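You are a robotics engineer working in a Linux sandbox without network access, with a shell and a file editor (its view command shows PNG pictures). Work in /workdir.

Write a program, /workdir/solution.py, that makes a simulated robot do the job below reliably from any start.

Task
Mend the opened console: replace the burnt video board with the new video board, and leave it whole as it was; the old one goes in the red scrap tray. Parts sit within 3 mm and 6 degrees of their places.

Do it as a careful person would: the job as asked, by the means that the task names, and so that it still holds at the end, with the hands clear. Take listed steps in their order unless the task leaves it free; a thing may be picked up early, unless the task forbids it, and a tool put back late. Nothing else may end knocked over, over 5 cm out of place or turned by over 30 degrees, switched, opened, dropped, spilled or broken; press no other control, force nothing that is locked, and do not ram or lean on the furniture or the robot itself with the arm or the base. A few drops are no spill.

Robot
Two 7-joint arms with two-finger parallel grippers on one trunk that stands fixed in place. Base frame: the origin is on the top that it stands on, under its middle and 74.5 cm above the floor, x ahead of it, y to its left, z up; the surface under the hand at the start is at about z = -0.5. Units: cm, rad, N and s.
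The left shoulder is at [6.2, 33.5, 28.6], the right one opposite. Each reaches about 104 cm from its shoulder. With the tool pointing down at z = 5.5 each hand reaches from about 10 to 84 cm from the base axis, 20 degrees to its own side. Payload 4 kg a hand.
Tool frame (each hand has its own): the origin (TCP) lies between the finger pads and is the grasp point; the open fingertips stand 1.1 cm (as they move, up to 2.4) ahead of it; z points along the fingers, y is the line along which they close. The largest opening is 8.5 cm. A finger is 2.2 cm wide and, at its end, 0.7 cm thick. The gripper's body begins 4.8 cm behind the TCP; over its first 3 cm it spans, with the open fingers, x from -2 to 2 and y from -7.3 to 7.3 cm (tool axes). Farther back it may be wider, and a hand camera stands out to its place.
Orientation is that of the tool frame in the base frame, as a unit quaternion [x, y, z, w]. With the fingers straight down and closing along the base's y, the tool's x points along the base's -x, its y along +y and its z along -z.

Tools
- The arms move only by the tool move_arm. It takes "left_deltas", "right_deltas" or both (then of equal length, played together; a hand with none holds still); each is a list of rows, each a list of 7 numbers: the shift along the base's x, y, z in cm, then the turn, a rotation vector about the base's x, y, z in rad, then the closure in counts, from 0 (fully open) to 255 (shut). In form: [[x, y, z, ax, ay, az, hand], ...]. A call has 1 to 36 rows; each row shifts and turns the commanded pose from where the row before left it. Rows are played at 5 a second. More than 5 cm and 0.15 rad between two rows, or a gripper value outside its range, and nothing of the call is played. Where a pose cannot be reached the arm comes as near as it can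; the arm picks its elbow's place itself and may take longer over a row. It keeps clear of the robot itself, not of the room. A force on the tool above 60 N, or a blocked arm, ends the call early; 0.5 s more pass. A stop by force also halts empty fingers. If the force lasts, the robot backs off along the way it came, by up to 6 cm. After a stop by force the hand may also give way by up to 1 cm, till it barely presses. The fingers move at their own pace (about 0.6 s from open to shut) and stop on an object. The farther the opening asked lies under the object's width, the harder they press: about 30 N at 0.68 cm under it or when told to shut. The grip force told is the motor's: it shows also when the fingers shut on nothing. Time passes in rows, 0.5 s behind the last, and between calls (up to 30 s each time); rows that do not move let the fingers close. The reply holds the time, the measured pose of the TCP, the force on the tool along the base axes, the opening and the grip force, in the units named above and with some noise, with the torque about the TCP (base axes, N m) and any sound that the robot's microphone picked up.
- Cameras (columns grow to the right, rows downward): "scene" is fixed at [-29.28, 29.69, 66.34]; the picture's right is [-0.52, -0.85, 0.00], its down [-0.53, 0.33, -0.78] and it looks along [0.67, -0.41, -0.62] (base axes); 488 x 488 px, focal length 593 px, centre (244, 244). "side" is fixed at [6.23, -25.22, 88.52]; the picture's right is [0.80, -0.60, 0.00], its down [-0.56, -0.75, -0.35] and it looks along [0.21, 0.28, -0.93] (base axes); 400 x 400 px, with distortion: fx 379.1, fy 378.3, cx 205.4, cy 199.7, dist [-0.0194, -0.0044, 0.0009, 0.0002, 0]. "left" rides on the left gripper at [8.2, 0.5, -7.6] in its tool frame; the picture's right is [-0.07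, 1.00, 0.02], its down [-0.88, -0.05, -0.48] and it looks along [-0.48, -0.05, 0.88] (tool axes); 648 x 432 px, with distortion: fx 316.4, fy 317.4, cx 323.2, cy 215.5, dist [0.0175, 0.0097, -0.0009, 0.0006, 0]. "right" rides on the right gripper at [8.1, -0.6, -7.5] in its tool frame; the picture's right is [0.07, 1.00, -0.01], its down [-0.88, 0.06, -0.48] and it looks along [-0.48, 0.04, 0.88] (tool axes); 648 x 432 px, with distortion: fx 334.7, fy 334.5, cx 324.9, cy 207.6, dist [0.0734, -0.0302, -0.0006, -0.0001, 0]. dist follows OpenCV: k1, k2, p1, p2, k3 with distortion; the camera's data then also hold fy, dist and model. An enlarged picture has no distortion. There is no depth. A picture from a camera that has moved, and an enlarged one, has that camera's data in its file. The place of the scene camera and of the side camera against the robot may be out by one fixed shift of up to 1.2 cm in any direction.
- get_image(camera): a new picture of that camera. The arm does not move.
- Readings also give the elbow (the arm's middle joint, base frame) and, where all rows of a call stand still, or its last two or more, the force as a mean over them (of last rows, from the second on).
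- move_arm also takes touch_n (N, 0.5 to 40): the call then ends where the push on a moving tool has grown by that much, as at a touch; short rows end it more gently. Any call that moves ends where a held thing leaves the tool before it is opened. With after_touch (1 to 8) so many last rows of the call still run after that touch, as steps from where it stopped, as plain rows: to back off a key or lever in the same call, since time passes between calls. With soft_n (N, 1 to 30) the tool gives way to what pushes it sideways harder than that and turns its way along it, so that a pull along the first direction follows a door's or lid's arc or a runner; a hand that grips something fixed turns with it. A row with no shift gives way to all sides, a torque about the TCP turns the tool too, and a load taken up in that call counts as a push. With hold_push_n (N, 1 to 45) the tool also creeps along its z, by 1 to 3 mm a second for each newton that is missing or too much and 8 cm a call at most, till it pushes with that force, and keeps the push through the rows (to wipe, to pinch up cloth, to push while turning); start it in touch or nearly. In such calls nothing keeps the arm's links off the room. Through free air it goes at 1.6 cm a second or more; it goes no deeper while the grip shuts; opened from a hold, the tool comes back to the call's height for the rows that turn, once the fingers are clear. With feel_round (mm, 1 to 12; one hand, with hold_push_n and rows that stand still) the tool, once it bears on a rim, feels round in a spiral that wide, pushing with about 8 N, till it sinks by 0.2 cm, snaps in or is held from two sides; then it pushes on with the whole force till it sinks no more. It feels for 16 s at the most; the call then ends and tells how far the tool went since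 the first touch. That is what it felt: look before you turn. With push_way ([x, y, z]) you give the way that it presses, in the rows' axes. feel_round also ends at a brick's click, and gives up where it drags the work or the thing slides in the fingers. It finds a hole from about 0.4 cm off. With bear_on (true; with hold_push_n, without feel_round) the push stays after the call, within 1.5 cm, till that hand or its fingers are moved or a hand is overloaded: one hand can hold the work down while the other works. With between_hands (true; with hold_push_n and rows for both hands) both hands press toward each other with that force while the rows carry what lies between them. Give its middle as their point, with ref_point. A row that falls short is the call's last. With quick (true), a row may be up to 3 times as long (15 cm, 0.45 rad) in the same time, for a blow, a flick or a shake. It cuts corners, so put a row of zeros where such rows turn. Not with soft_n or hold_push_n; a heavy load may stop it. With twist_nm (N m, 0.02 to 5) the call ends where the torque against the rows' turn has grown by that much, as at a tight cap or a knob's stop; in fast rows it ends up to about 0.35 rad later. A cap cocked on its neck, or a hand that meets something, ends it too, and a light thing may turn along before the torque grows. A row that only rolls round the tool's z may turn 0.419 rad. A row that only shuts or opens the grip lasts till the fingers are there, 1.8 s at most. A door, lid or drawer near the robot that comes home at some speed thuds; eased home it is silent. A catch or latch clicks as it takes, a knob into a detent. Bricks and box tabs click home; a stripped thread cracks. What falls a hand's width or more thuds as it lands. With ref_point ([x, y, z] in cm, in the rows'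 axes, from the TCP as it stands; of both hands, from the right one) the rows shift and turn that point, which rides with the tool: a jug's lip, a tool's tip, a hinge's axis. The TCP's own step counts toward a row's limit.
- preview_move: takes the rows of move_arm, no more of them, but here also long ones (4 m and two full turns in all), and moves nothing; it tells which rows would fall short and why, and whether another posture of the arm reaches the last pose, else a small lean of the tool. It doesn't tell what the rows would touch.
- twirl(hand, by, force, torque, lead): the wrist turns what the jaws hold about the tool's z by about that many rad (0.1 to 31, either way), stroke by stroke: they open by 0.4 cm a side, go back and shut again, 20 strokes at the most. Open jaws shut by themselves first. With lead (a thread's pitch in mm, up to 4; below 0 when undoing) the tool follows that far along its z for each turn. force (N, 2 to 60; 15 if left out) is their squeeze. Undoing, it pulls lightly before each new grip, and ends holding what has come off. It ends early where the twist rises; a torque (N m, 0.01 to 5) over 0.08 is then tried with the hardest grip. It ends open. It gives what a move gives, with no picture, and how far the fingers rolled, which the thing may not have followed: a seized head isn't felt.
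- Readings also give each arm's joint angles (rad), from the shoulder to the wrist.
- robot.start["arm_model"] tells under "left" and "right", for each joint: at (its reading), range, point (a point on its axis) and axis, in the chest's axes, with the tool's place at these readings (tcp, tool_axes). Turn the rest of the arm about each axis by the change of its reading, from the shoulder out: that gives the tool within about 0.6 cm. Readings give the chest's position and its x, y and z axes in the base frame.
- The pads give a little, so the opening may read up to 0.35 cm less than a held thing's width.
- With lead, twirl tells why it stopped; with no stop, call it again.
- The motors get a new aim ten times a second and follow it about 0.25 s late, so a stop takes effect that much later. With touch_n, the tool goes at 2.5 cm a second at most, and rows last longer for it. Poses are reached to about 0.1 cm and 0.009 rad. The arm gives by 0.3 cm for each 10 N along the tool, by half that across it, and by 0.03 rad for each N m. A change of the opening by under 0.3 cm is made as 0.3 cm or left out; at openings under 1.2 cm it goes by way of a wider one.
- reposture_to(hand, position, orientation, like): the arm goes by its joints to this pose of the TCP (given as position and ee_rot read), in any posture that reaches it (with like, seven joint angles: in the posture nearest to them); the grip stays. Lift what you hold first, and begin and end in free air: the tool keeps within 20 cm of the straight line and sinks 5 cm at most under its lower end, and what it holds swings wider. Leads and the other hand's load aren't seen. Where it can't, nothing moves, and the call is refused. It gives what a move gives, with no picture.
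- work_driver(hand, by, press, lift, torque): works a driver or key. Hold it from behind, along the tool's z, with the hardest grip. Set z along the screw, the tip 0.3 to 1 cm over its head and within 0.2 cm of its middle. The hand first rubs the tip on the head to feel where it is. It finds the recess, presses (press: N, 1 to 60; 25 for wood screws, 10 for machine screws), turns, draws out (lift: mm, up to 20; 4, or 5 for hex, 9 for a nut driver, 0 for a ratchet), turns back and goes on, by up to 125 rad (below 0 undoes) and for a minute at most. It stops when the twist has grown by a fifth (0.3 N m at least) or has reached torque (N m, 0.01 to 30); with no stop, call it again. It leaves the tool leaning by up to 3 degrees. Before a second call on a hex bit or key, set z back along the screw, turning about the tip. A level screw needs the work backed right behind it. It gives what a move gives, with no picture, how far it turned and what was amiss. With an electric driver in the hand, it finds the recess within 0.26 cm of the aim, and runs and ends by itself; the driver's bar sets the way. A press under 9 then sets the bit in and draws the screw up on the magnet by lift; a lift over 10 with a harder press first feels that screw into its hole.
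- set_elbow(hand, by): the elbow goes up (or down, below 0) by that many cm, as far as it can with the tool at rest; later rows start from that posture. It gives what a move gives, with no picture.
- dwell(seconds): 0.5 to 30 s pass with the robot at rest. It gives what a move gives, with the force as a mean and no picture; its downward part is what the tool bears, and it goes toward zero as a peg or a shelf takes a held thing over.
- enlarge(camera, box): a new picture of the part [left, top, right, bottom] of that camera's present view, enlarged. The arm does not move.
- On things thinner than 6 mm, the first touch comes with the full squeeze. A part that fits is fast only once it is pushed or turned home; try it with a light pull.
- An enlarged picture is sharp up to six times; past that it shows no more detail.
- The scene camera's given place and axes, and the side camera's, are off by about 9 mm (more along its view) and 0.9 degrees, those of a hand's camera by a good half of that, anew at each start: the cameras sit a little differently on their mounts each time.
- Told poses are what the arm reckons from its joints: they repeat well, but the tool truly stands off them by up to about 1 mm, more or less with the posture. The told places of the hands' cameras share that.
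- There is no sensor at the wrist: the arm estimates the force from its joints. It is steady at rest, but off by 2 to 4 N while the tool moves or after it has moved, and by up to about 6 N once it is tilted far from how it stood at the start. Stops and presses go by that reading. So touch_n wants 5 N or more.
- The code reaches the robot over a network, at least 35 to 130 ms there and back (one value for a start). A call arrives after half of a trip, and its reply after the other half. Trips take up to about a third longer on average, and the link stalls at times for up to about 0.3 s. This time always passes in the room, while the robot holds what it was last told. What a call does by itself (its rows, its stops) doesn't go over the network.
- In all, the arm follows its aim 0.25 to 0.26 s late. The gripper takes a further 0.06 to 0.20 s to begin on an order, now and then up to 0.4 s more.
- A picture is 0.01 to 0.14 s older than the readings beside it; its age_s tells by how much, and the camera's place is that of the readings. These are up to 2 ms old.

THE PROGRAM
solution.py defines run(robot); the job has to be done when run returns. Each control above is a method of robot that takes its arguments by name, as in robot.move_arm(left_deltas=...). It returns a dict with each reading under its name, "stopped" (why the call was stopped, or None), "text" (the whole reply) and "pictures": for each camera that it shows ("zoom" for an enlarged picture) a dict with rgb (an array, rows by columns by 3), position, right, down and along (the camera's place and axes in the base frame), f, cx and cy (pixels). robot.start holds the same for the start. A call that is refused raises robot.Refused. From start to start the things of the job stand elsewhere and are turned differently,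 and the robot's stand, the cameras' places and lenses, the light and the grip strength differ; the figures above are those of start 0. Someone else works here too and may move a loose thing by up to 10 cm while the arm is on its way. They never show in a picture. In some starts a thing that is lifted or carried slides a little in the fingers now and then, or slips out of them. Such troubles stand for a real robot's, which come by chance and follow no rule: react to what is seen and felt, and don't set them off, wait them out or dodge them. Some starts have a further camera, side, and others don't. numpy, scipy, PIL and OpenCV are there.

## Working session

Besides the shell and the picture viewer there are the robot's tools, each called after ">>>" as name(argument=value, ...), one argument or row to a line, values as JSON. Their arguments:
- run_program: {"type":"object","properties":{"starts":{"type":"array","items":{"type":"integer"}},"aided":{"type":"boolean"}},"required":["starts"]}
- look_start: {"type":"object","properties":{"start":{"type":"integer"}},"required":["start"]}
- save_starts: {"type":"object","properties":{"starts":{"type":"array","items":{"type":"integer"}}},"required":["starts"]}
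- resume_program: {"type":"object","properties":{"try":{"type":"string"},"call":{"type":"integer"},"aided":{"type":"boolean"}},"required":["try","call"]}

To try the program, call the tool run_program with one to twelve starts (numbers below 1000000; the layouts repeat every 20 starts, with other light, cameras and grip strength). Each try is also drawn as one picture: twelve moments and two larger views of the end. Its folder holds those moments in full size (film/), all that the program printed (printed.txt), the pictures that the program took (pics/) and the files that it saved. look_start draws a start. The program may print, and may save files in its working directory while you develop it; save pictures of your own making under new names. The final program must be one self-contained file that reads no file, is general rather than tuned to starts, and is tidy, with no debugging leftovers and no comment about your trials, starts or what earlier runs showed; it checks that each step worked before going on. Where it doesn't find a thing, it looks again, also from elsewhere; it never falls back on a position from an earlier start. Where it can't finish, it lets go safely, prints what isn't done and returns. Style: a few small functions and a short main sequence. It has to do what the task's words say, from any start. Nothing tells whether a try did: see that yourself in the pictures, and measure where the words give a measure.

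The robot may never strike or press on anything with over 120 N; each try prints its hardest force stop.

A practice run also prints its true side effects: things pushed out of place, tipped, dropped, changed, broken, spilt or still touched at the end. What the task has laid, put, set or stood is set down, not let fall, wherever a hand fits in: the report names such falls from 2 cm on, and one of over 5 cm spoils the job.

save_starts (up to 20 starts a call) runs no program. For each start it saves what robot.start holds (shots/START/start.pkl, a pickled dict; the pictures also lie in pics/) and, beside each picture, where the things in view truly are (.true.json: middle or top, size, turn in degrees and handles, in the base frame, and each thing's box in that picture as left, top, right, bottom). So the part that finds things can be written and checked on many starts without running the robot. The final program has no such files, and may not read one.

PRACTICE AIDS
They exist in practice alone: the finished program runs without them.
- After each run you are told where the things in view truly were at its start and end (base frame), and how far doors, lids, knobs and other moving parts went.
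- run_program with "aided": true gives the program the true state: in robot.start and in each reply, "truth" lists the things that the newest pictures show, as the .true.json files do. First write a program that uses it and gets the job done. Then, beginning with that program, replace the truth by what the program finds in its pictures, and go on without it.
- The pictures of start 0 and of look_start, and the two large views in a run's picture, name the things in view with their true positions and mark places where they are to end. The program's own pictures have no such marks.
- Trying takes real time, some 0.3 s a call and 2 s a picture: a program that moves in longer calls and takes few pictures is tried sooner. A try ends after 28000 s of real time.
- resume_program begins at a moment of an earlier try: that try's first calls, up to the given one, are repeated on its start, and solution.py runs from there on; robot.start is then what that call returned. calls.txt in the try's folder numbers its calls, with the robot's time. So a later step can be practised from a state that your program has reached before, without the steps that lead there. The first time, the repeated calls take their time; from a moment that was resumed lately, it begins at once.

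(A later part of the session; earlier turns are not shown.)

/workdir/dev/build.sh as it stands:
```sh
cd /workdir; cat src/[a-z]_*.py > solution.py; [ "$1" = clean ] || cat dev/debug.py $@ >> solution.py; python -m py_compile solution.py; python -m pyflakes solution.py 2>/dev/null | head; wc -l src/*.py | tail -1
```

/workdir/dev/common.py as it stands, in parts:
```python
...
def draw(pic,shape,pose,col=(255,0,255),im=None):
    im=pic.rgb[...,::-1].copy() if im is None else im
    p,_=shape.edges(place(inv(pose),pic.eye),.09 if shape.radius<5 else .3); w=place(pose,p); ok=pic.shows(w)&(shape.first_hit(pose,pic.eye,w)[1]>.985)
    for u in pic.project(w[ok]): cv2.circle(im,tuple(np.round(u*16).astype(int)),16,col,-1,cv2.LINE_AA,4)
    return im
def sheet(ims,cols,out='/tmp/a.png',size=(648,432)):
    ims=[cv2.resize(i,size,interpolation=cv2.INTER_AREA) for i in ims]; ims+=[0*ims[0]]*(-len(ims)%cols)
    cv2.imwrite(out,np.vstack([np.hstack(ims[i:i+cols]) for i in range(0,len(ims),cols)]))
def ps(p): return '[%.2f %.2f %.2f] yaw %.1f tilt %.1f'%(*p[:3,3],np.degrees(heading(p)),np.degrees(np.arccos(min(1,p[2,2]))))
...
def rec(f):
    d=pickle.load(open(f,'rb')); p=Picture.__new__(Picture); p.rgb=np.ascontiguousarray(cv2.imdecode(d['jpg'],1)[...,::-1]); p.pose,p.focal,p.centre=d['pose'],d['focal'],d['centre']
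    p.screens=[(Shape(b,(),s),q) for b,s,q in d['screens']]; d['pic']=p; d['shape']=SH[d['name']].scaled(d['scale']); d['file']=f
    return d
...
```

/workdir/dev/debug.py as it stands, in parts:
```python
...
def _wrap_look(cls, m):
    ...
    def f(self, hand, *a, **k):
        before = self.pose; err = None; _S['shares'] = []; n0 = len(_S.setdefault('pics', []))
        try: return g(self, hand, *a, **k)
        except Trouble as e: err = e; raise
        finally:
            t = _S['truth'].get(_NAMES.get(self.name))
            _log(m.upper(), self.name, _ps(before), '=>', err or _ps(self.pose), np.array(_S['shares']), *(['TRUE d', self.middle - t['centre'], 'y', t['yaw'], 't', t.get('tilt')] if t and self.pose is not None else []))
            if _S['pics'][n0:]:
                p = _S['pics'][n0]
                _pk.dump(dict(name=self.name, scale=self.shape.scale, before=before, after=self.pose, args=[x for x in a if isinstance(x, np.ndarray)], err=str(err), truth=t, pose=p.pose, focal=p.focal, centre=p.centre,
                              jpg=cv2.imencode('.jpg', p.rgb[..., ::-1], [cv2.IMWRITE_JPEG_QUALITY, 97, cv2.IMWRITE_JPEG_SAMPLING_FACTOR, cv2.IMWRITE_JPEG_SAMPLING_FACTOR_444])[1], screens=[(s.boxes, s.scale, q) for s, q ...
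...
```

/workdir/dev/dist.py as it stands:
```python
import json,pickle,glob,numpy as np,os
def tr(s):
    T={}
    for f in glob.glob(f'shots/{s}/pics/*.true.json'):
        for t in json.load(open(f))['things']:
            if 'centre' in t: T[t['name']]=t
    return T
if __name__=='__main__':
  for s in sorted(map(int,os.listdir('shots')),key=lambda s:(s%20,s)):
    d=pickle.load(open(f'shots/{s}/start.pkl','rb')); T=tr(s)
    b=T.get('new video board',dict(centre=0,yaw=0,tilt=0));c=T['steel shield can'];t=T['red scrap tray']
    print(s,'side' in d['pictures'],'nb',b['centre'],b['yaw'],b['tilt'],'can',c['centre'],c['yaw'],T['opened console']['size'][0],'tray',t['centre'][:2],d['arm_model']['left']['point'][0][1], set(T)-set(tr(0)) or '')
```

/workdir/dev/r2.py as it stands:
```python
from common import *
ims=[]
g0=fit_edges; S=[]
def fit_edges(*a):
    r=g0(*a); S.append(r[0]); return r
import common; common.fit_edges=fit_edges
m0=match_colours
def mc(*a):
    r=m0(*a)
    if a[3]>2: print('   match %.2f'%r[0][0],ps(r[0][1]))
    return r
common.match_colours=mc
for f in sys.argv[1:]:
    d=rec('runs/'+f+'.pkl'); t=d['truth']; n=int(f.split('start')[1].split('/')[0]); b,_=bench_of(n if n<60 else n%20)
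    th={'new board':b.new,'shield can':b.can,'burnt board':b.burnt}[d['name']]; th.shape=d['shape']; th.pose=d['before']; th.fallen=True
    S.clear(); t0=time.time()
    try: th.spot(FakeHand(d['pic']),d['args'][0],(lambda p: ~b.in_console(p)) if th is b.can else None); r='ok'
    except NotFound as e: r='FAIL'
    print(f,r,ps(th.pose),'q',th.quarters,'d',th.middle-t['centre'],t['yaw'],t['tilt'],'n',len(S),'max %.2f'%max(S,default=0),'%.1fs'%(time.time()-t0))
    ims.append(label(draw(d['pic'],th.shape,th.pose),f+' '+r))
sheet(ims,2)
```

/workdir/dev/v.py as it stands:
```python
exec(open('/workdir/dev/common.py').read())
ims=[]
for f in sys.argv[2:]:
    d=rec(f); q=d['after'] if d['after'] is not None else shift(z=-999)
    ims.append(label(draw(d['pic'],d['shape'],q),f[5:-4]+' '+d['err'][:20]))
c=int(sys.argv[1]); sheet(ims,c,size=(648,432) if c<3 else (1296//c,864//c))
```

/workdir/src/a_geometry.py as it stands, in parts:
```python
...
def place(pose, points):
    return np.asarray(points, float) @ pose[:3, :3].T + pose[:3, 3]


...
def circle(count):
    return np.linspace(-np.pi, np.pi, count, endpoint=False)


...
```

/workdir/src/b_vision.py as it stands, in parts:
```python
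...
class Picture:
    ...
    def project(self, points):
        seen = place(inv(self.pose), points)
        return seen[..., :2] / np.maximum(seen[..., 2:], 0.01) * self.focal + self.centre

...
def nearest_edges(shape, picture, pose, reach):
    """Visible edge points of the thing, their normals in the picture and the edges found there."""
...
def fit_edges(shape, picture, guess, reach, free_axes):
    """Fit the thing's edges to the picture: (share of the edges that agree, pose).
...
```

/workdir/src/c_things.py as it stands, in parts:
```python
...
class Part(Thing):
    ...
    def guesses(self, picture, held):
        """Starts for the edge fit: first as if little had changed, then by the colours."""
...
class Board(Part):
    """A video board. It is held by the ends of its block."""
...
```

```bash
cd /workdir && sed -i "s/p.screens=\[(Shape(b,(),s),q) for b,s,q in d\['screens'\]\];/p.gains=d.get('gains',np.ones(3)); &/" dev/common.py && sed -i "s/pose=p.pose, focal=p.focal/gains=p.gains.copy(), &/" dev/debug.py && sh dev/build.sh && timeout 550 python dev/r2.py 032_start85/182_spot_burnt 030_start74/775_spot_burnt $(cat /tmp/boards /tmp/cans) | grep -v match | cut -c1-160 | tail -70
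```

```text
 1488 total
032_start85/182_spot_burnt ok [37.24 5.28 3.88] yaw -80.1 tilt 0.0 q 0 d [0.04  0.082 0.083] -80.0 0 n 135 max 0.64 5.1s
030_start74/775_spot_burnt FAIL [48.28 -22.84 2.22] yaw -160.0 tilt 90.0 q 1 d [ 10.542 -27.784  -1.279] -54.0 11 n 27 max 0.71 1.2s
022_start33/361_spot_new ok [36.84 -16.86 2.21] yaw 136.5 tilt 41.0 q 0 d [-0.038 -0.009  0.326] 137.0 42 n 27 max 0.76 1.0s
022_start33/371_spot_new ok [36.83 -16.89 2.19] yaw 136.5 tilt 41.2 q 0 d [-0.049 -0.033  0.305] 137.0 42 n 27 max 0.77 1.0s
022_start35/348_spot_new ok [38.46 -12.42 2.11] yaw 4.0 tilt 180.0 q -2 d [-0.035 -0.117  0.304] 4.0 180 n 1 max 0.93 0.1s
022_start35/376_spot_new ok [38.43 -12.34 2.06] yaw -176.0 tilt 180.0 q -2 d [-0.072 -0.036  0.253] 4.0 180 n 1 max 0.78 0.1s
022_start36/306_spot_new ok [38.62 -15.03 2.64] yaw 26.7 tilt 42.8 q 0 d [ 0.019 -0.052  0.11 ] 27.0 43 n 8 max 0.86 0.4s
022_start36/326_spot_new ok [38.61 -15.03 2.62] yaw 26.7 tilt 42.7 q 0 d [ 0.018 -0.054  0.085] 27.0 43 n 8 max 0.89 0.4s
021_start26/455_spot_shield ok [19.29 -1.45 1.87] yaw -115.8 tilt 170.2 q -2 d [ 0.081 -0.055 -0.528] -116.0 168 n 3 max 0.94 0.2s
021_start26/1234_spot_shield ok [19.29 -1.42 1.94] yaw -115.0 tilt 165.0 q -2 d [ 0.168  0.038 -0.433] -116.0 168 n 16 max 0.93 0.5s
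021_start26/994_spot_shield ok [19.29 -1.34 2.15] yaw -115.8 tilt 170.4 q -2 d [ 0.073  0.042 -0.25 ] -116.0 168 n 27 max 0.84 0.9s
022_start32/600_spot_shield ok [18.75 -9.46 2.58] yaw -84.8 tilt 180.0 q -2 d [-0.047  0.041 -0.245] -85.0 180 n 27 max 0.75 1.0s
022_start34/592_spot_shield ok [28.49 -16.85 2.50] yaw -59.2 tilt 180.0 q -2 d [ 0.086 -0.052 -0.39 ] -59.0 180 n 2 max 0.91 0.1s
022_start36/452_spot_shield ok [21.07 -2.57 2.56] yaw -109.5 tilt 180.0 q -2 d [ 0.07   0.033 -0.237] -109.0 180 n 6 max 0.87 0.2s
```

>>> run_program(
  starts=[98],
  aided=true,
)

```text
start 98: the program ran to its end; ended at 387 s after 282 calls; force stops 0; side effects: none; picture: runs/035_start98/film.png
truly, at the start (base frame, cm): new video board middle [34.9, 0.6, 1.3], turned 9.0 degrees; steel shield can middle [41.3, 16.6, 3.4], turned -152.0 degrees; red scrap tray top [66.6, 25.1, 1.0], turned 102.0 degrees; video board leaflet middle [59.4, -9.9, 13.1], turned -147.0 degrees; teal job board middle [43.0, 12.1, 0.6], turned -146.0 degrees; opened console middle [48.4, 13.7, 3.1], turned -152.0 degrees; red scrap tray middle [66.6, 25.1, 1.9], turned -78.0 degrees
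truly, at the end (base frame, cm): new video board middle [41.3, 16.6, 3.3], turned -152.0 degrees; steel shield can middle [41.3, 16.6, 3.4], turned -152.0 degrees; burnt video board middle [66.3, 25.6, 1.7], turned -142.0 degrees; red scrap tray top [66.6, 25.1, 1.0], turned 102.0 degrees; opened console middle [48.4, 13.8, 3.1], turned -152.0 degrees; teal job board middle [43.0, 12.1, 0.6], turned -146.0 degrees; video board leaflet middle [59.4, -9.9, 13.1], turned -147.0 degrees; red scrap tray middle [66.6, 25.1, 1.9], turned -78.0 degrees
The console is mended.
calls 282 real 414 s cpu 12
```

```bash
cd /workdir && cat dev/drop2.py && sh dev/build.sh dev/drop2.py
```

```text
import itertools as _it
_rng = []
_left = {('burnt board', False): 1}
def carry(bench, hand, target, _g=carry):
    if not _rng: _rng.append(np.random.default_rng(int(abs(hand.camera_error[0, 3]) * 1e6)))
    key = (hand.load.name, bench.new in bench.seated)
    way = (target[:3, 3] - hand.pose[:3, 3]) * (1, 1, 0)
    if _left.get(key) and _sys._getframe(1).f_code.co_name != 'put_right':
        _left[key] -= 1; u = min(_rng[0].uniform(15, 25), norm(way))
        mid = frame(u * unit(way)) @ hand.pose; name = hand.load.name
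        _g(bench, hand, mid)
        hand.robot.move_arm(**{hand.side + '_deltas': [[0] * 6 + [255 * (1 - (hand.width + .6) / 8.5)]] * 3})
        hand.robot.get_image(camera=hand.side); t = _S['truth'][_NAMES[name]]
        _log('DROP', name, 'after %.1f' % u, 'console xyz', place(inv(bench.console.pose), hand.load.pose[:3, 3]), 'landed', place(inv(bench.console.pose), t['centre']), 'tilt', t['tilt'])
        hand.lift(0.01, rest=3)
    return _g(bench, hand, target)
def leads(bench, thing, _g=leads):
    yield from _it.islice(_g(bench, thing), 7)
    raise SystemError('lost ' + thing.name)
def run(robot, _g=run):
    try: _g(robot)
    except SystemError as e: print(e)
 1488 total
```

>>> run_program(
  starts=[92,96,89,85],
  aided=true,
)

```text
start 92: the program ran to its end; ended at 359 s after 290 calls; force stops 0; side effects: none; picture: runs/036_start92/film.png
truly, at the start (base frame, cm): new video board middle [40.4, -25.2, 1.3], turned -83.0 degrees; steel shield can middle [28.6, -8.2, 3.5], turned -79.0 degrees; red scrap tray top [30.6, 19.3, 1.0], turned -68.0 degrees; video board leaflet middle [59.2, 0.0, 13.0], turned -79.0 degrees; opened console middle [33.7, -1.8, 3.2], turned -79.0 degrees; red scrap tray middle [30.6, 19.3, 1.8], turned 112.0 degrees; teal job board middle [32.4, -5.0, 0.5], turned -79.0 degrees
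truly, at the end (base frame, cm): new video board middle [28.6, -8.2, 3.4], turned -79.0 degrees; steel shield can middle [28.6, -8.2, 3.5], turned -79.0 degrees; burnt video board middle [30.8, 18.7, 1.7], turned 33.0 degrees; red scrap tray top [30.7, 19.3, 1.0], turned -68.0 degrees; teal job board middle [32.4, -5.0, 0.5], turned -79.0 degrees; opened console middle [33.8, -1.8, 3.2], turned -79.0 degrees; red scrap tray middle [30.7, 19.3, 1.8], turned 112.0 degrees; video board leaflet middle [59.2, 0.0, 13.0], turned -79.0 degrees
Trouble: the burnt board has slipped.
The console is mended.
calls 290 real 366 s cpu 11

start 96: the program ran to its end; ended at 359 s after 277 calls; force stops 0; side effects: none; picture: runs/036_start96/film.png
truly, at the start (base frame, cm): new video board middle [42.1, -23.2, 1.4], turned 35.0 degrees; steel shield can middle [30.9, -5.6, 3.4], turned -102.0 degrees; red scrap tray top [38.9, 20.0, 1.1], turned 165.0 degrees; video board leaflet middle [63.3, -8.8, 13.3], turned -96.0 degrees; teal job board middle [36.2, -6.0, 0.8], turned -96.0 degrees; opened console middle [37.3, -2.1, 3.1], turned -102.0 degrees; red scrap tray middle [38.9, 20.0, 1.9], turned -15.0 degrees
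truly, at the end (base frame, cm): new video board middle [31.0, -5.6, 3.3], turned -102.0 degrees; steel shield can middle [31.0, -5.6, 3.4], turned -102.0 degrees; burnt video board middle [38.5, 18.9, 1.8], turned -125.0 degrees; red scrap tray top [38.9, 20.1, 1.1], turned 165.0 degrees; opened console middle [37.4, -2.1, 3.1], turned -102.0 degrees; teal job board middle [36.3, -5.9, 0.8], turned -96.0 degrees; red scrap tray middle [38.9, 20.1, 1.9], turned -15.0 degrees; video board leaflet middle [63.3, -8.8, 13.3], turned -96.0 degrees
Trouble: the burnt board has slipped.
The console is mended.
calls 277 real 379 s cpu 11

start 89: the program ran to its end; ended at 371 s after 287 calls; force stops 0; side effects: none; picture: runs/036_start89/film.png
truly, at the start (base frame, cm): new video board middle [41.1, -23.7, 0.9], turned 121.0 degrees; steel shield can middle [25.9, -9.1, 3.0], turned -74.0 degrees; red scrap tray top [25.5, 19.8, 0.5], turned 39.0 degrees; opened console middle [30.2, -2.5, 2.7], turned -74.0 degrees; video board leaflet middle [57.3, -0.2, 12.6], turned -80.0 degrees; red scrap tray middle [25.5, 19.8, 1.4], turned -141.0 degrees; teal job board middle [30.5, -5.0, 0.1], turned -80.0 degrees
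truly, at the end (base frame, cm): steel shield can middle [25.9, -9.1, 3.0], turned -73.0 degrees; burnt video board middle [23.8, 19.1, 1.3], turned 98.0 degrees; red scrap tray top [25.5, 19.8, 0.5], turned 39.0 degrees; opened console middle [30.2, -2.5, 2.7], turned -74.0 degrees; teal job board middle [30.5, -5.0, 0.1], turned -80.0 degrees; red scrap tray middle [25.5, 19.8, 1.4], turned -141.0 degrees; video board leaflet middle [57.3, -0.2, 12.6], turned -80.0 degrees
Trouble: the burnt board has slipped.
The console is mended.
calls 287 real 381 s cpu 12

start 85: the program ran to its end; ended at 514 s after 387 calls; force stops 0; side effects: none; picture: runs/036_start85/film.png
truly, at the start (base frame, cm): new video board middle [38.2, -23.8, 2.1], turned -11.0 degrees; steel shield can middle [34.6, -8.5, 3.5], turned -81.0 degrees; red scrap tray top [40.7, 21.0, 1.0], turned -107.0 degrees; red scrap tray middle [40.7, 21.0, 1.7], turned 73.0 degrees; opened console middle [39.8, -2.4, 3.1], turned -81.0 degrees; video board leaflet middle [64.3, -6.1, 13.1], turned -92.0 degrees; teal job board middle [37.0, -5.3, 0.6], turned -92.0 degrees
truly, at the end (base frame, cm): new video board middle [38.2, -23.7, 2.0], turned -11.0 degrees; steel shield can middle [26.8, -10.0, 1.7], turned -81.0 degrees; burnt video board middle [42.2, 13.1, 2.0], turned -1.0 degrees; red scrap tray top [40.7, 21.1, 1.0], turned -107.0 degrees; red scrap tray middle [40.7, 21.1, 1.7], turned 73.0 degrees; opened console middle [39.8, -2.3, 3.1], turned -81.0 degrees; teal job board middle [37.0, -5.3, 0.6], turned -92.0 degrees; video board leaflet middle [64.3, -6.1, 13.1], turned -92.0 degrees
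Trouble: the burnt board has slipped.
lost burnt board
```

```bash
cd /workdir && grep -nE "DROP|TROUBLE|> put_right|FAILED|SPOT (burnt|new)|match .* reach 42" runs/036_start85/log.txt | sed 's/  */ /g' | cut -c1-190 | tail -50; grep -E "MEASURE new|snap" runs/036_start89/log.txt | tail -5 | sed 's/  */ /g' | cut -c1-220
```

```text
2: 1 0.0 match green reach 42 0.69 [34.92 -7.91 1.70] y-80.0 t0.0
3: 2 0.0 match green reach 42 0.78 [35.63 -9.34 1.70] y-80.0 t0.0
4: 3 0.0 match green reach 42 0.69 [35.63 -8.62 1.70] y-80.0 t0.0
5: 4 0.0 match green reach 42 0.68 [34.92 -7.19 1.70] y-80.0 t0.0
114:108 145.4 match red reach 42 1.14 [39.64 20.10 0.62] y-100.0 t0.0
115:109 145.4 match red reach 42 1.01 [41.21 20.10 0.62] y-100.0 t0.0
116:110 145.4 match red reach 42 0.00 [58.39 -14.26 0.62] y-120.0 t0.0
117:111 145.4 match red reach 42 0.00 [1.58 -30.11 0.62] y-180.0 t0.0
168:151 203.7 DROP burnt board after 20.7 console xyz [-19.49 6.82 3.57] landed [-20.07 10.87 -0.48] tilt 104
170:152 205.6 TROUBLE in scrap_burnt_board the burnt board has slipped
292:201 234.7 SPOT burnt board [38.29 11.89 6.04] y-80.6 t0.3 => the burnt board is not where it was expected [0.16 0.2 0.2 0.19 0.17 0.12 0.19 0.27 0.17 0.22 0.22 0.21 0.25 0.18 0.18 0.2 0.
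293:202 234.7 match charred reach 42 0.50 [59.69 -20.52 0.62] y-80.0 t0.0
294:203 234.7 match charred reach 42 0.30 [15.21 -41.37 0.62] y0.0 t0.0
295:204 234.7 match charred reach 42 0.52 [51.64 -3.49 0.62] y-180.0 t0.0
296:205 234.7 match charred reach 42 0.35 [49.00 7.99 0.62] y20.0 t0.0
397:238 273.4 SPOT burnt board [38.29 11.89 6.04] y-80.6 t0.3 => the burnt board is not where it was expected [0.14 0.15 0.16 0.16 0.15 0.08 0.15 0.15 0.13 0.16 0.15 0.13 0.13 0.16 0.14 0.18
398:239 273.4 match charred reach 42 0.50 [45.43 35.18 0.62] y-80.0 t0.0
399:240 273.4 match charred reach 42 0.33 [19.30 16.70 0.62] y0.0 t0.0
400:241 273.4 match charred reach 42 0.48 [55.33 -7.72 0.62] y-180.0 t0.0
401:242 273.4 match charred reach 42 0.36 [49.00 7.99 0.62] y20.0 t0.0
421:248 318.2 SPOT burnt board [38.29 11.89 6.04] y-80.6 t0.3 => the burnt board is not where it was expected [0.18 0.24 0.25 0.2 0.18 0.2 0.19 0.33 0.26 0.35 0.15 0.31 0.32 0.25 0.31 0.26 0
422:249 318.2 match charred reach 42 0.50 [59.69 -20.52 0.62] y-80.0 t0.0
423:250 318.2 match charred reach 42 0.28 [15.21 -41.37 0.62] y0.0 t0.0
424:251 318.2 match charred reach 42 0.58 [55.73 8.78 0.62] y-180.0 t0.0
425:252 318.2 match charred reach 42 0.35 [49.00 7.99 0.62] y20.0 t0.0
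528:287 332.7 SPOT burnt board [38.29 11.89 6.04] y-80.6 t0.3 => the burnt board is not where it was expected [0.04 0.03 0.06 0.04 0.04 0.06 0.06 0.11 0.1 0.06 0.06 0.05 0.05 0.13 0.13 0.05 
529:288 332.7 match charred reach 42 0.52 [60.35 22.51 0.62] y-100.0 t0.0
530:289 332.7 match charred reach 42 0.34 [21.41 18.02 0.62] y0.0 t0.0
531:290 332.7 match charred reach 42 0.45 [59.42 12.87 0.62] y140.0 t0.0
532:291 332.7 match charred reach 42 0.37 [49.13 8.12 0.62] y20.0 t0.0
627:322 388.3 SPOT burnt board [38.29 11.89 6.04] y-80.6 t0.3 => the burnt board is not where it was expected [0.12 0.12 0.22 0.1 0.12 0.09 0.13 0.2 0.19 0.13 0.13 0.13 0.12 0.1 0.12 0.23 0.
628:323 388.3 match charred reach 42 0.50 [59.69 -20.52 0.62] y-80.0 t0.0
629:324 388.3 match charred reach 42 0.35 [21.94 27.92 0.62] y0.0 t0.0
630:325 388.3 match charred reach 42 0.73 [55.86 1.79 0.62] y120.0 t0.0
631:326 388.3 match charred reach 42 0.33 [49.26 6.41 0.62] y20.0 t0.0
737:363 445.5 SPOT burnt board [38.29 11.89 6.04] y-80.6 t0.3 => the burnt board is not where it was expected [0.09 0.09 0.15 0.05 0.11 0.06 0.1 0.17 0.14 0.16 0.17 0.22 0.16 0.23 0.22 0.21 
738:364 445.5 match charred reach 42 0.52 [60.61 15.64 0.62] y-60.0 t0.0
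739:365 445.5 match charred reach 42 0.34 [21.68 7.59 0.62] y0.0 t0.0
740:366 445.5 match charred reach 42 0.34 [59.03 12.87 0.62] y140.0 t0.0
741:367 445.5 match charred reach 42 0.65 [38.70 -22.89 0.62] y0.0 t0.0
797:387 498.4 SPOT burnt board [38.29 11.89 6.04] y-80.6 t0.3 => the burnt board is not where it was expected [0.11 0.11 0.11 0.1 0.08 0.12 0.08 0.03 0.06 0.11 0.12 0.12 0.14 0.07 0.08 0.18 
228 293.9 MEASURE new board [25.86 -9.15 2.43] y-73.2 t0.0 => [25.86 -9.15 2.39] y-73.2 t0.1 [0.77] TRUE d [-0.04 -0.05 -0.02] y -73.0 t 0
233 301.6 move l [-0.04 0.06 -0.3 ] -> [26.53, -8.91, 5.19] F [-1.8, 3.2, 25.5] w 3.26 q357 [-0.03 0.03 1.71] heard: snap
237 306.4 MEASURE new board [25.83 -9.14 2.31] y-73.2 t0.1 => [25.86 -9.12 2.30] y-73.2 t0.1 [0.85] TRUE d [-0.04 -0.02 0.09] y -73.0 t 0
272 353.3 MEASURE new board [25.86 -9.12 2.30] y-73.2 t0.1 => [25.87 -9.14 2.26] y-73.2 t0.1 [0.83] TRUE d [-0.03 -0.04 0.05] y -73.0 t 0
281 364.4 move l [-0.02 0.06 -0.3 ] -> [25.9, -9.1, 4.88] F [-0.1, 2.7, 15.5] w 5.58 q357 [ 0.02 -0.02 1.74] heard: snap
```

View /workdir/runs/036_start85/film.png

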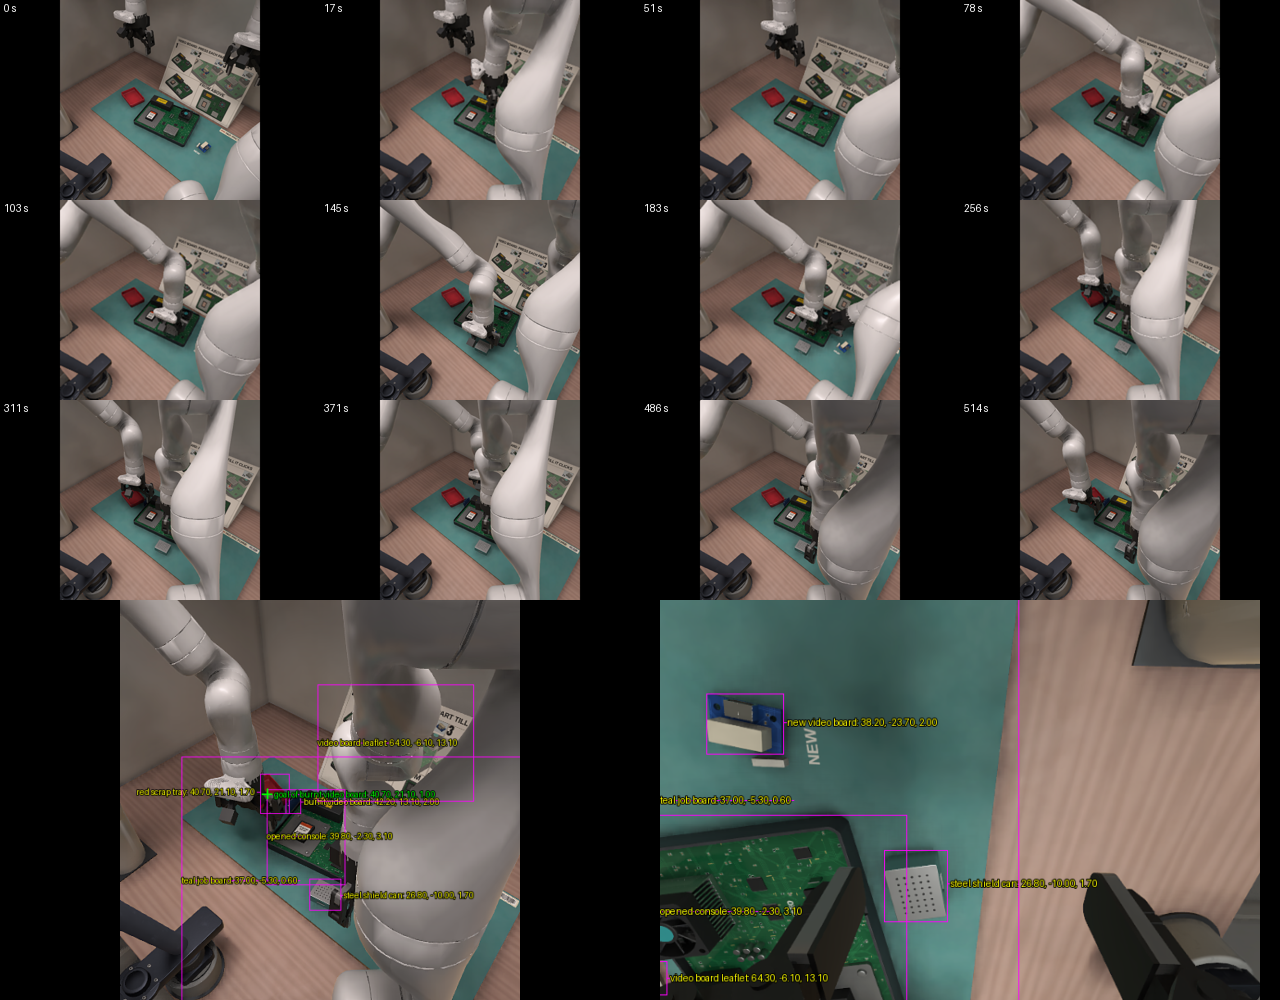

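```bash
cd /workdir && ls runs/036_start85/ | grep spot_burnt; sed -n 170,292p runs/036_start85/log.txt | grep -E "match .* reach 5|choose|>" | sed 's/  */ /g' | cut -c1-170 | head -70; python dev/v.py 2 $(ls runs/036_start85/*spot_burnt.pkl | head -4)
```

```text
175_spot_burnt.pkl
209_spot_burnt.pkl
246_spot_burnt.pkl
258_spot_burnt.pkl
295_spot_burnt.pkl
334_spot_burnt.pkl
374_spot_burnt.pkl
152 205.6 > empty_hands
153 207.1 move l [0. 0. 7.61] -> [38.97, 11.98, 16.67] F [1.6, 1.5, -0.9] w 0.0 q357 [0. 0.01 2.4 ] 
154 208.3 move r [0. 0. 3.3] -> [45.32, -25.14, 16.62] F [1.2, -0.8, -0.5] w 0.0 q357 [ 0.02 -0.01 -0.9 ] 
154 208.3 > find_seat
154 208.3 > find console
154 208.3 choose look_at 48 room 3.8 0.0s
155 209.8 repo r dq 0.02 -> [45.35, -25.16, 24.87] F [0.5, 0.4, -0.9] w 0.0 q357 [ 0.02 -0.01 -0.9 ] 
156 211.3 repo r dq 0.01 -> [45.71, -15.55, 24.79] F [0.3, -0.6, 0.0] w 0.0 q357 [-0.01 0. -0.95] 
157 212.8 repo r dq 0.01 -> [46.09, -6.05, 24.84] F [-0.2, -0.6, -0.3] w 0.0 q357 [-0. 0. -0.98] 
158 213.8 move r [ 0.01 -0.01 -0.01] -> [46.09, -6.06, 24.84] F [-0.2, -0.7, -0.4] w 0.0 q357 [-0. -0. -0.98] 
159 215.9 move r [0. 0. 0.] -> [46.13, -6.09, 24.82] F [0.4, 0.2, 0.7] w 8.5 q357 [ 0. 0.01 -0.99] 
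160 215.9 match green reach 5.0 0.59 [34.74 -8.52 2.40] y-80.0 t0.0
160 215.9 SPOT console [34.65 -8.44 2.48] y-80.9 t0.0 => [34.74 -8.52 2.40] y-80.0 t0.0 [] TRUE d [0.13 0.02 0.09] y -81.0 t 0
160 215.9 choose look_at 48 room 3.0 0.0s
161 218.4 repo r dq 0.03 -> [39.88, -7.04, 24.86] F [1.8, -0.4, 0.1] w 8.5 q357 [ 0.03 -0.01 -1.44] 
162 220.5 repo r dq 0.02 -> [33.55, -7.99, 24.81] F [0.7, 0.9, -0.7] w 8.5 q357 [ 0.02 -0. -1.91] 
163 222.0 repo r dq 0.02 -> [33.53, -7.98, 17.3] F [0.8, 0.0, 0.9] w 8.5 q357 [ 0.02 -0. -1.9 ] 
164 223.6 repo r dq 0.02 -> [33.52, -8.01, 9.9] F [1.6, 0.5, 0.1] w 8.5 q357 [ 0.02 -0.01 -1.9 ] 
165 224.6 move r [ 0.03 0.03 -0.03] -> [33.61, -7.95, 9.87] F [1.2, -0.2, 0.1] w 8.5 q357 [ 0.02 -0.01 -1.9 ] 
166 224.6 MEASURE socket [34.65 -8.44 2.48] y-80.9 t0.0 => [34.60 -8.41 2.23] y-81.2 t0.0 [0.95]
166 224.6 > scrap_burnt_board
166 224.6 > find scrap tray
166 224.6 choose look_at 48 room 3.9 0.0s
167 226.2 repo l dq 0.02 -> [36.27, 21.11, 16.64] F [0.6, -1.2, -2.3] w 0.0 q357 [-0.02 0. 2.38] 
168 227.2 repo l dq 0.02 -> [36.3, 21.13, 14.62] F [-0.6, -0.2, -0.8] w 0.0 q357 [-0.02 0.01 2.37] 
169 228.2 move l [-0.02 0.01 0.01] -> [36.3, 21.13, 14.66] F [-0.6, -0.2, -0.9] w 0.0 q357 [-0.02 0.01 2.37] 
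170 230.7 move l [0. 0. 0.] -> [36.3, 21.13, 14.64] F [-0.5, -0.2, -0.9] w 8.47 q357 [-0.02 0.01 2.37] 
171 230.7 match red reach 5.0 1.21 [40.96 21.09 0.62] y-110.0 t0.0
171 230.7 SPOT scrap tray [40.63 21.09 0.62] y-110.0 t0.0 => [40.96 21.09 0.62] y-110.0 t0.0 [] TRUE d [ 0.26 -0.01 0.12] y 73.0 t 0
171 230.7 > find burnt board
171 230.7 choose look_at 48 room 3.9 0.0s
172 232.4 repo l dq 0.07 -> [36.37, 12.72, 14.6] F [0.1, -2.1, -1.2] w 8.47 q357 [-0.07 0.04 2.13] 
173 233.6 repo l dq 0.07 -> [36.35, 12.77, 10.09] F [0.9, -0.9, 0.3] w 8.47 q357 [-0.07 0.05 2.11] 
174 234.7 move l [ 0.01 -0.05 0.02] -> [36.41, 12.67, 10.09] F [-0.2, -0.7, 0.1] w 8.47 q357 [-0.07 0.05 2.11] 
175 234.7 match charred reach 5.0 0.48 [37.23 6.87 0.62] y-90.0 t0.0
176 234.7 MEASURE burnt board [37.23 6.87 0.62] y-90.0 t0.0 => the burnt board is not where it was expected [0.07 0.07 0.16 0.09 0.07 0.16 0.17 0.16 0.18 0.15 0.18 0.18 0
177 234.7 MEASURE burnt board [34.20 6.87 0.62] y-50.0 t0.0 => the burnt board is not where it was expected [0.13 0.13 0.14 0.1 0.08 0.09 0.1 0.15 0.18 0.17 0.16 0.15 0.1
178 234.7 MEASURE burnt board [40.14 7.27 0.62] y-80.0 t0.0 => the burnt board is not where it was expected [0.22 0.22 0.23 0.06 0.12 0.19 0.22 0.15 0.1 0.06 0.07 0.14 0.
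178 234.7 match charred reach 5.0 0.52 [36.18 6.87 2.02] y-100.0 t0.0
179 234.7 MEASURE burnt board [36.18 6.87 2.02] y-100.0 t0.0 => the burnt board is not where it was expected [0.07 0.09 0.08 0.11 0.08 0.1 0.06 0.2 0.2 0.26 0.22 0.18 0.1
180 234.7 MEASURE burnt board [33.67 6.87 2.02] y-120.0 t0.0 => the burnt board is not where it was expected [0.1 0.11 0.12 0.11 0.06 0.12 0.05 0.2 0.16 0.16 0.16 0.16 0.
181 234.7 MEASURE burnt board [38.95 7.27 2.02] y-80.0 t0.0 => the burnt board is not where it was expected [0.05 0.23 0.25 0.08 0.12 0.2 0.23 0.09 0.1 0.14 0.13 0.1 0.11
181 234.7 match charred reach 5.0 0.23 [42.51 12.68 2.02] y160.0 t180.0
182 234.7 MEASURE burnt board [42.51 12.68 2.02] y160.0 t180.0 => the burnt board is not where it was expected [0.12 0.16 0.15 0.19 0.12 0.16 0.14 0.18 0.19 0.2 0.24 0.24
182 234.7 match charred reach 5.0 0.58 [35.25 6.37 2.27] y90.0 t45.8
183 234.7 MEASURE burnt board [35.25 6.37 2.27] y90.0 t45.8 => the burnt board is not where it was expected [0.08 0.13 0.1 0.1 0.15 0.11 0.09 0.28 0.25 0.21 0.21 0.19 0.1
184 234.7 MEASURE burnt board [37.46 7.34 2.27] y-70.0 t45.8 => the burnt board is not where it was expected [0.06 0.06 0.13 0.06 0.06 0.06 0.05 0.19 0.18 0.15 0.15 0.13 
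185 234.7 MEASURE burnt board [39.25 6.96 2.27] y-10.0 t45.8 => the burnt board is not where it was expected [0.07 0.08 0.19 0.12 0.1 0.13 0.06 0.06 0.05 0.15 0.17 0.07 0
186 234.7 MEASURE burnt board [32.95 6.48 2.27] y50.0 t45.8 => the burnt board is not where it was expected [0.08 0.07 0.11 0.1 0.08 0.1 0.08 0.2 0.18 0.2 0.26 0.2 0.2 0.
186 234.7 match charred reach 5.0 0.65 [35.34 6.37 2.27] y-80.0 t45.8
187 234.7 MEASURE burnt board [35.34 6.37 2.27] y-80.0 t45.8 => the burnt board is not where it was expected [0.1 0.13 0.15 0.09 0.08 0.13 0.12 0.19 0.17 0.2 0.15 0.2 0.1
188 234.7 MEASURE burnt board [38.47 6.51 2.27] y-100.0 t45.8 => the burnt board is not where it was expected [0.06 0.06 0.06 0.06 0.05 0.08 0.07 0.06 0.07 0.12 0.11 0.08
189 234.7 MEASURE burnt board [33.02 6.57 2.27] y-120.0 t45.8 => the burnt board is not where it was expected [0.06 0.08 0.07 0.07 0.09 0.06 0.07 0.13 0.13 0.14 0.12 0.18
190 234.7 MEASURE burnt board [40.06 7.62 2.27] y-160.0 t45.8 => the burnt board is not where it was expected [0.12 0.14 0.17 0.2 0.17 0.24 0.18 0.1 0.13 0.13 0.16 0.11 0
190 234.7 match charred reach 5.0 0.58 [35.12 6.87 3.42] y-110.0 t0.0
191 234.7 MEASURE burnt board [35.12 6.87 3.42] y-110.0 t0.0 => the burnt board is not where it was expected [0.13 0.11 0.11 0.1 0.12 0.12 0.09 0.18 0.18 0.18 0.21 0.19 0
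192 234.7 MEASURE burnt board [43.30 9.25 3.42] y-90.0 t0.0 => the burnt board is not where it was expected [0.18 0.21 0.25 0.21 0.16 0.22 0.11 0.26 0.22 0.13 0.2 0.14 0.
193 234.7 MEASURE burnt board [38.16 7.53 3.42] y-100.0 t0.0 => the burnt board is not where it was expected [0.11 0.11 0.11 0.12 0.1 0.1 0.09 0.18 0.19 0.07 0.11 0.11 0.
193 234.7 match charred reach 5.0 0.11 [41.59 12.41 3.42] y160.0 t180.0
193 234.7 match charred reach 5.0 0.65 [37.50 6.63 2.19] y70.0 t90.0
194 234.7 MEASURE burnt board [37.50 6.63 2.19] y70.0 t90.0 => the burnt board is not where it was expected [0.08 0.08 0.09 0.1 0.06 0.09 0.16 0.22 0.2 0.2 0.23 0.23 0.17
195 234.7 MEASURE burnt board [34.68 6.52 2.19] y60.0 t90.0 => the burnt board is not where it was expected [0.08 0.07 0.08 0.06 0.05 0.12 0.11 0.19 0.2 0.21 0.21 0.2 0.1
196 234.7 MEASURE burnt board [39.47 6.18 2.19] y10.0 t90.0 => the burnt board is not where it was expected [0.13 0.15 0.17 0.18 0.12 0.11 0.14 0.13 0.12 0.08 0.12 0.11 0
197 234.7 MEASURE burnt board [42.79 12.91 2.19] y-10.0 t90.0 => the burnt board is not where it was expected [0.21 0.22 0.24 0.14 0.21 0.2 0.19 0.34 0.27 0.29 0.28 0.34 
197 234.7 match charred reach 5.0 0.60 [33.42 8.09 2.19] y10.0 t90.0
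198 234.7 MEASURE burnt board [33.42 8.09 2.19] y10.0 t90.0 => the burnt board is not where it was expected [0.04 0.17 0.23 0.15 0.13 0.17 0.16 0.12 0.14 0.19 0.31 0.14 0
199 234.7 MEASURE burnt board [38.51 6.26 2.19] y-150.0 t90.0 => the burnt board is not where it was expected [0.1 0.1 0.1 0.09 0.11 0.07 0.1 0.1 0.11 0.09 0.13 0.1 0.12 
200 234.7 MEASURE burnt board [35.63 7.53 2.19] y-20.0 t90.0 => the burnt board is not where it was expected [0.04 0.11 0.13 0.1 0.13 0.04 0.06 0.12 0.12 0.12 0.11 0.1 0.
201 234.7 MEASURE burnt board [42.26 12.91 2.19] y170.0 t90.0 => the burnt board is not where it was expected [0.16 0.2 0.2 0.19 0.17 0.12 0.19 0.27 0.17 0.22 0.22 0.21 0
201 234.7 SPOT burnt board [38.29 11.89 6.04] y-80.6 t0.3 => the burnt board is not where it was expected [0.16 0.2 0.2 0.19 0.17 0.12 0.19 0.27 0.17 0.22 0.22 0.21 0.25 
```

View /tmp/a.png

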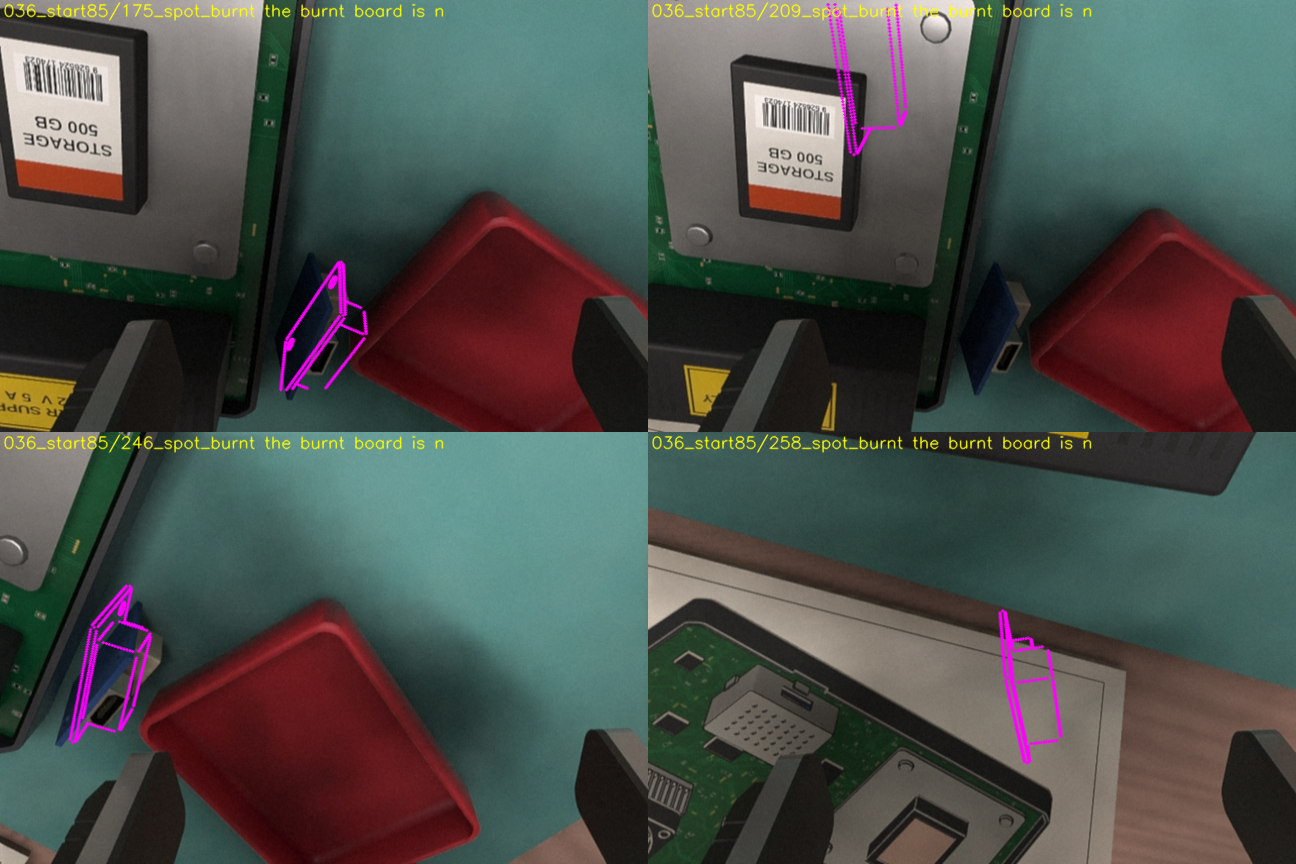

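```bash
cd /workdir && grep -E "MEASURE burnt board \[4[123]\.[0-9]+ 1[234]" runs/036_start85/log.txt | sed 's/  */ /g' | cut -c1-330; cat dev/r3.py; python dev/v.py 2 runs/036_start85/197_measure_burnt.pkl
```

```text
182 234.7 MEASURE burnt board [42.51 12.68 2.02] y160.0 t180.0 => the burnt board is not where it was expected [0.12 0.16 0.15 0.19 0.12 0.16 0.14 0.18 0.19 0.2 0.24 0.24 0.24 0.2 0.22 0.2 0.2 0.17 0.21 0.26 0.2 0.21 0.24 0.17 0.17 0.27 0.2 ] TRUE d [ 0.31 -0.42 -0.68] y -1.0 t 104
197 234.7 MEASURE burnt board [42.79 12.91 2.19] y-10.0 t90.0 => the burnt board is not where it was expected [0.21 0.22 0.24 0.14 0.21 0.2 0.19 0.34 0.27 0.29 0.28 0.34 0.39 0.3 0.25 0.22 0.25 0.18 0.17 0.18 0.18 0.18 0.17 0.2 0.23 0.12 0.12] TRUE d [0.71 0.5 0.19] y -1.0 t 104
201 234.7 MEASURE burnt board [42.26 12.91 2.19] y170.0 t90.0 => the burnt board is not where it was expected [0.16 0.2 0.2 0.19 0.17 0.12 0.19 0.27 0.17 0.22 0.22 0.21 0.25 0.18 0.18 0.2 0.2 0.21 0.22 0.17 0.2 0.23 0.17 0.23 0.14 0.2 0.21] TRUE d [0.18 0.5 0.19] y -1.0 t 104
218 273.4 MEASURE burnt board [41.47 12.38 3.64] y160.0 t180.0 => the burnt board is not where it was expected [0.15 0.13 0.16 0.15 0.18 0.18 0.15 0.21 0.22 0.23 0.27 0.24 0.23 0.19 0.23 0.2 0.21 0.25 0.27 0.24 0.22 0.27 0.2 0.19 0.17 0.15 0.19] TRUE d [-0.73 -0.72 0.93] y -1.0 t 104
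247 318.2 MEASURE burnt board [42.27 12.28 2.19] y0.0 t90.0 => the burnt board is not where it was expected [0.24 0.19 0.29 0.28 0.13 0.22 0.16 0.49 0.5 0.49 0.43 0.43 0.37 0.23 0.25 0.22 0.2 0.18 0.18 0.17 0.18 0.17 0.15 0.16 0.16 0.19 0.18] TRUE d [ 0.07 -0.12 0.19] y -1.0 t 104
248 318.2 MEASURE burnt board [42.13 12.28 2.19] y-180.0 t90.0 => the burnt board is not where it was expected [0.18 0.24 0.25 0.2 0.18 0.2 0.19 0.33 0.26 0.35 0.15 0.31 0.32 0.25 0.31 0.26 0.2 0.18 0.21 0.21 0.18 0.2 0.16 0.21 0.2 0.15 0.16] TRUE d [-0.07 -0.12 0.19] y -1.0 t 104
from common import *
import common
g0=fit_edges; S=[]
def fe(*a):
    r=g0(*a); S.append(r[0]); return r
common.fit_edges=fe
class H2:
    load=None
    def __init__(s,wide,close): s.wide,s.close=wide,close
    def zoom(s,subject,point,radius):
        if radius>5: return s.wide
        c=[(norm(p.project(point)-(324,216)),i) for i,p in enumerate(s.close)]
        return s.close[min(c)[1]] if c and min(c)[0]<90 else s.wide
for f in sys.argv[1:]:
    d=rec('runs/'+f+'.pkl'); t=d['truth']; R,name=f.split('/'); k=int(name.split('_')[0])
    close_=[rec(g)['pic'] for j in range(k,k+25) for g in glob.glob(f'runs/{R}/{j:03d}_measure*')]
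    close_=[p for p in close_ if norm(p.eye-d['pic'].eye)<.3]
    th=Board(d['name'],d['shape'],0); th.pose=d['before']; th.fallen=True
    S.clear(); t0=time.time()
    try: th.spot(H2(d['pic'],close_),d['args'][0]); r='ok'
    except NotFound as e: r='FAIL'
    print(f,r,ps(th.pose),'q',th.quarters,'d',th.middle-t['centre'],t['yaw'],t['tilt'],'n',len(S),'max %.2f'%max(S,default=0),'%.1fs'%(time.time()-t0))
```

View /tmp/a.png

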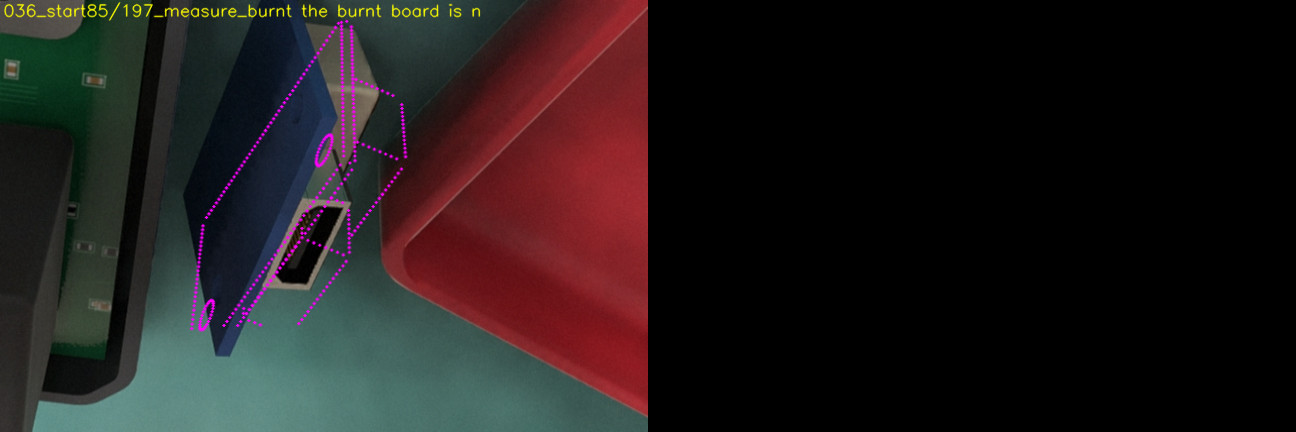

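```bash
cd /workdir && cat > /tmp/t1.py <<'E'
import sys; sys.path.insert(0,'/workdir/dev')
from common import *
ims=[]
for f in ('197','247'):
    d=rec(f'runs/036_start85/{f}_measure_burnt.pkl'); pic=d['pic']; t=d['truth']
    th=Board(d['name'],d['shape'],0); th.pose=d['before']
    fits=[fit_edges(th.shape,pic,*g) for g in th.guesses(pic,False)]
    s,p=max(fits,key=lambda x:x[0]); print(s,ps(p),place(p,th.shape.middle)-t['centre'])
    ims.append(draw(pic,th.shape,p))
    for k in range(3):
        s,p=fit_edges(th.shape,pic,p,0.25,'xyz'); print('  again',s,ps(p),place(p,th.shape.middle)-t['centre'])
    im=pic.rgb[...,::-1].copy()
    pts,nr,tg,cl=nearest_edges(th.shape,pic,p,0.05); px=pic.project(place(p,pts)); g=((px-tg)*nr).sum(1)
    im=np.uint8(255*(im/255)**.6)
    for u,c,gg in zip(px,cl,g): cv2.circle(im,tuple(np.round(u).astype(int)),1,(0,255,0) if c and abs(gg)<.025 else (0,0,255) if c else (255,255,0),-1)
    ims.append(im)
sheet(ims,2)
E
python /tmp/t1.py
```

```text
0.38620580012879935 [41.39 12.30 3.03] yaw 3.7 tilt 105.2 [-0.864 -0.122  0.85 ]
  again 0.6657889846831188 [41.95 12.36 2.55] yaw -0.2 tilt 103.7 [-0.25  -0.053  0.379]
  again 0.6803125030564698 [42.01 12.38 2.47] yaw -0.4 tilt 103.9 [-0.187 -0.036  0.298]
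  again 0.7077218520972192 [42.02 12.38 2.46] yaw -0.4 tilt 103.9 [-0.18  -0.034  0.289]
0.5 [42.18 12.55 2.28] yaw -0.6 tilt 107.6 [-0.005  0.121  0.068]
  again 0.5 [42.24 12.55 2.21] yaw -0.7 tilt 107.8 [ 0.05   0.124 -0.008]
  again 0.4976303317535545 [42.24 12.56 2.20] yaw -0.7 tilt 107.8 [ 0.057  0.124 -0.019]
  again 0.5 [42.24 12.56 2.20] yaw -0.7 tilt 107.8 [ 0.057  0.124 -0.018]
```

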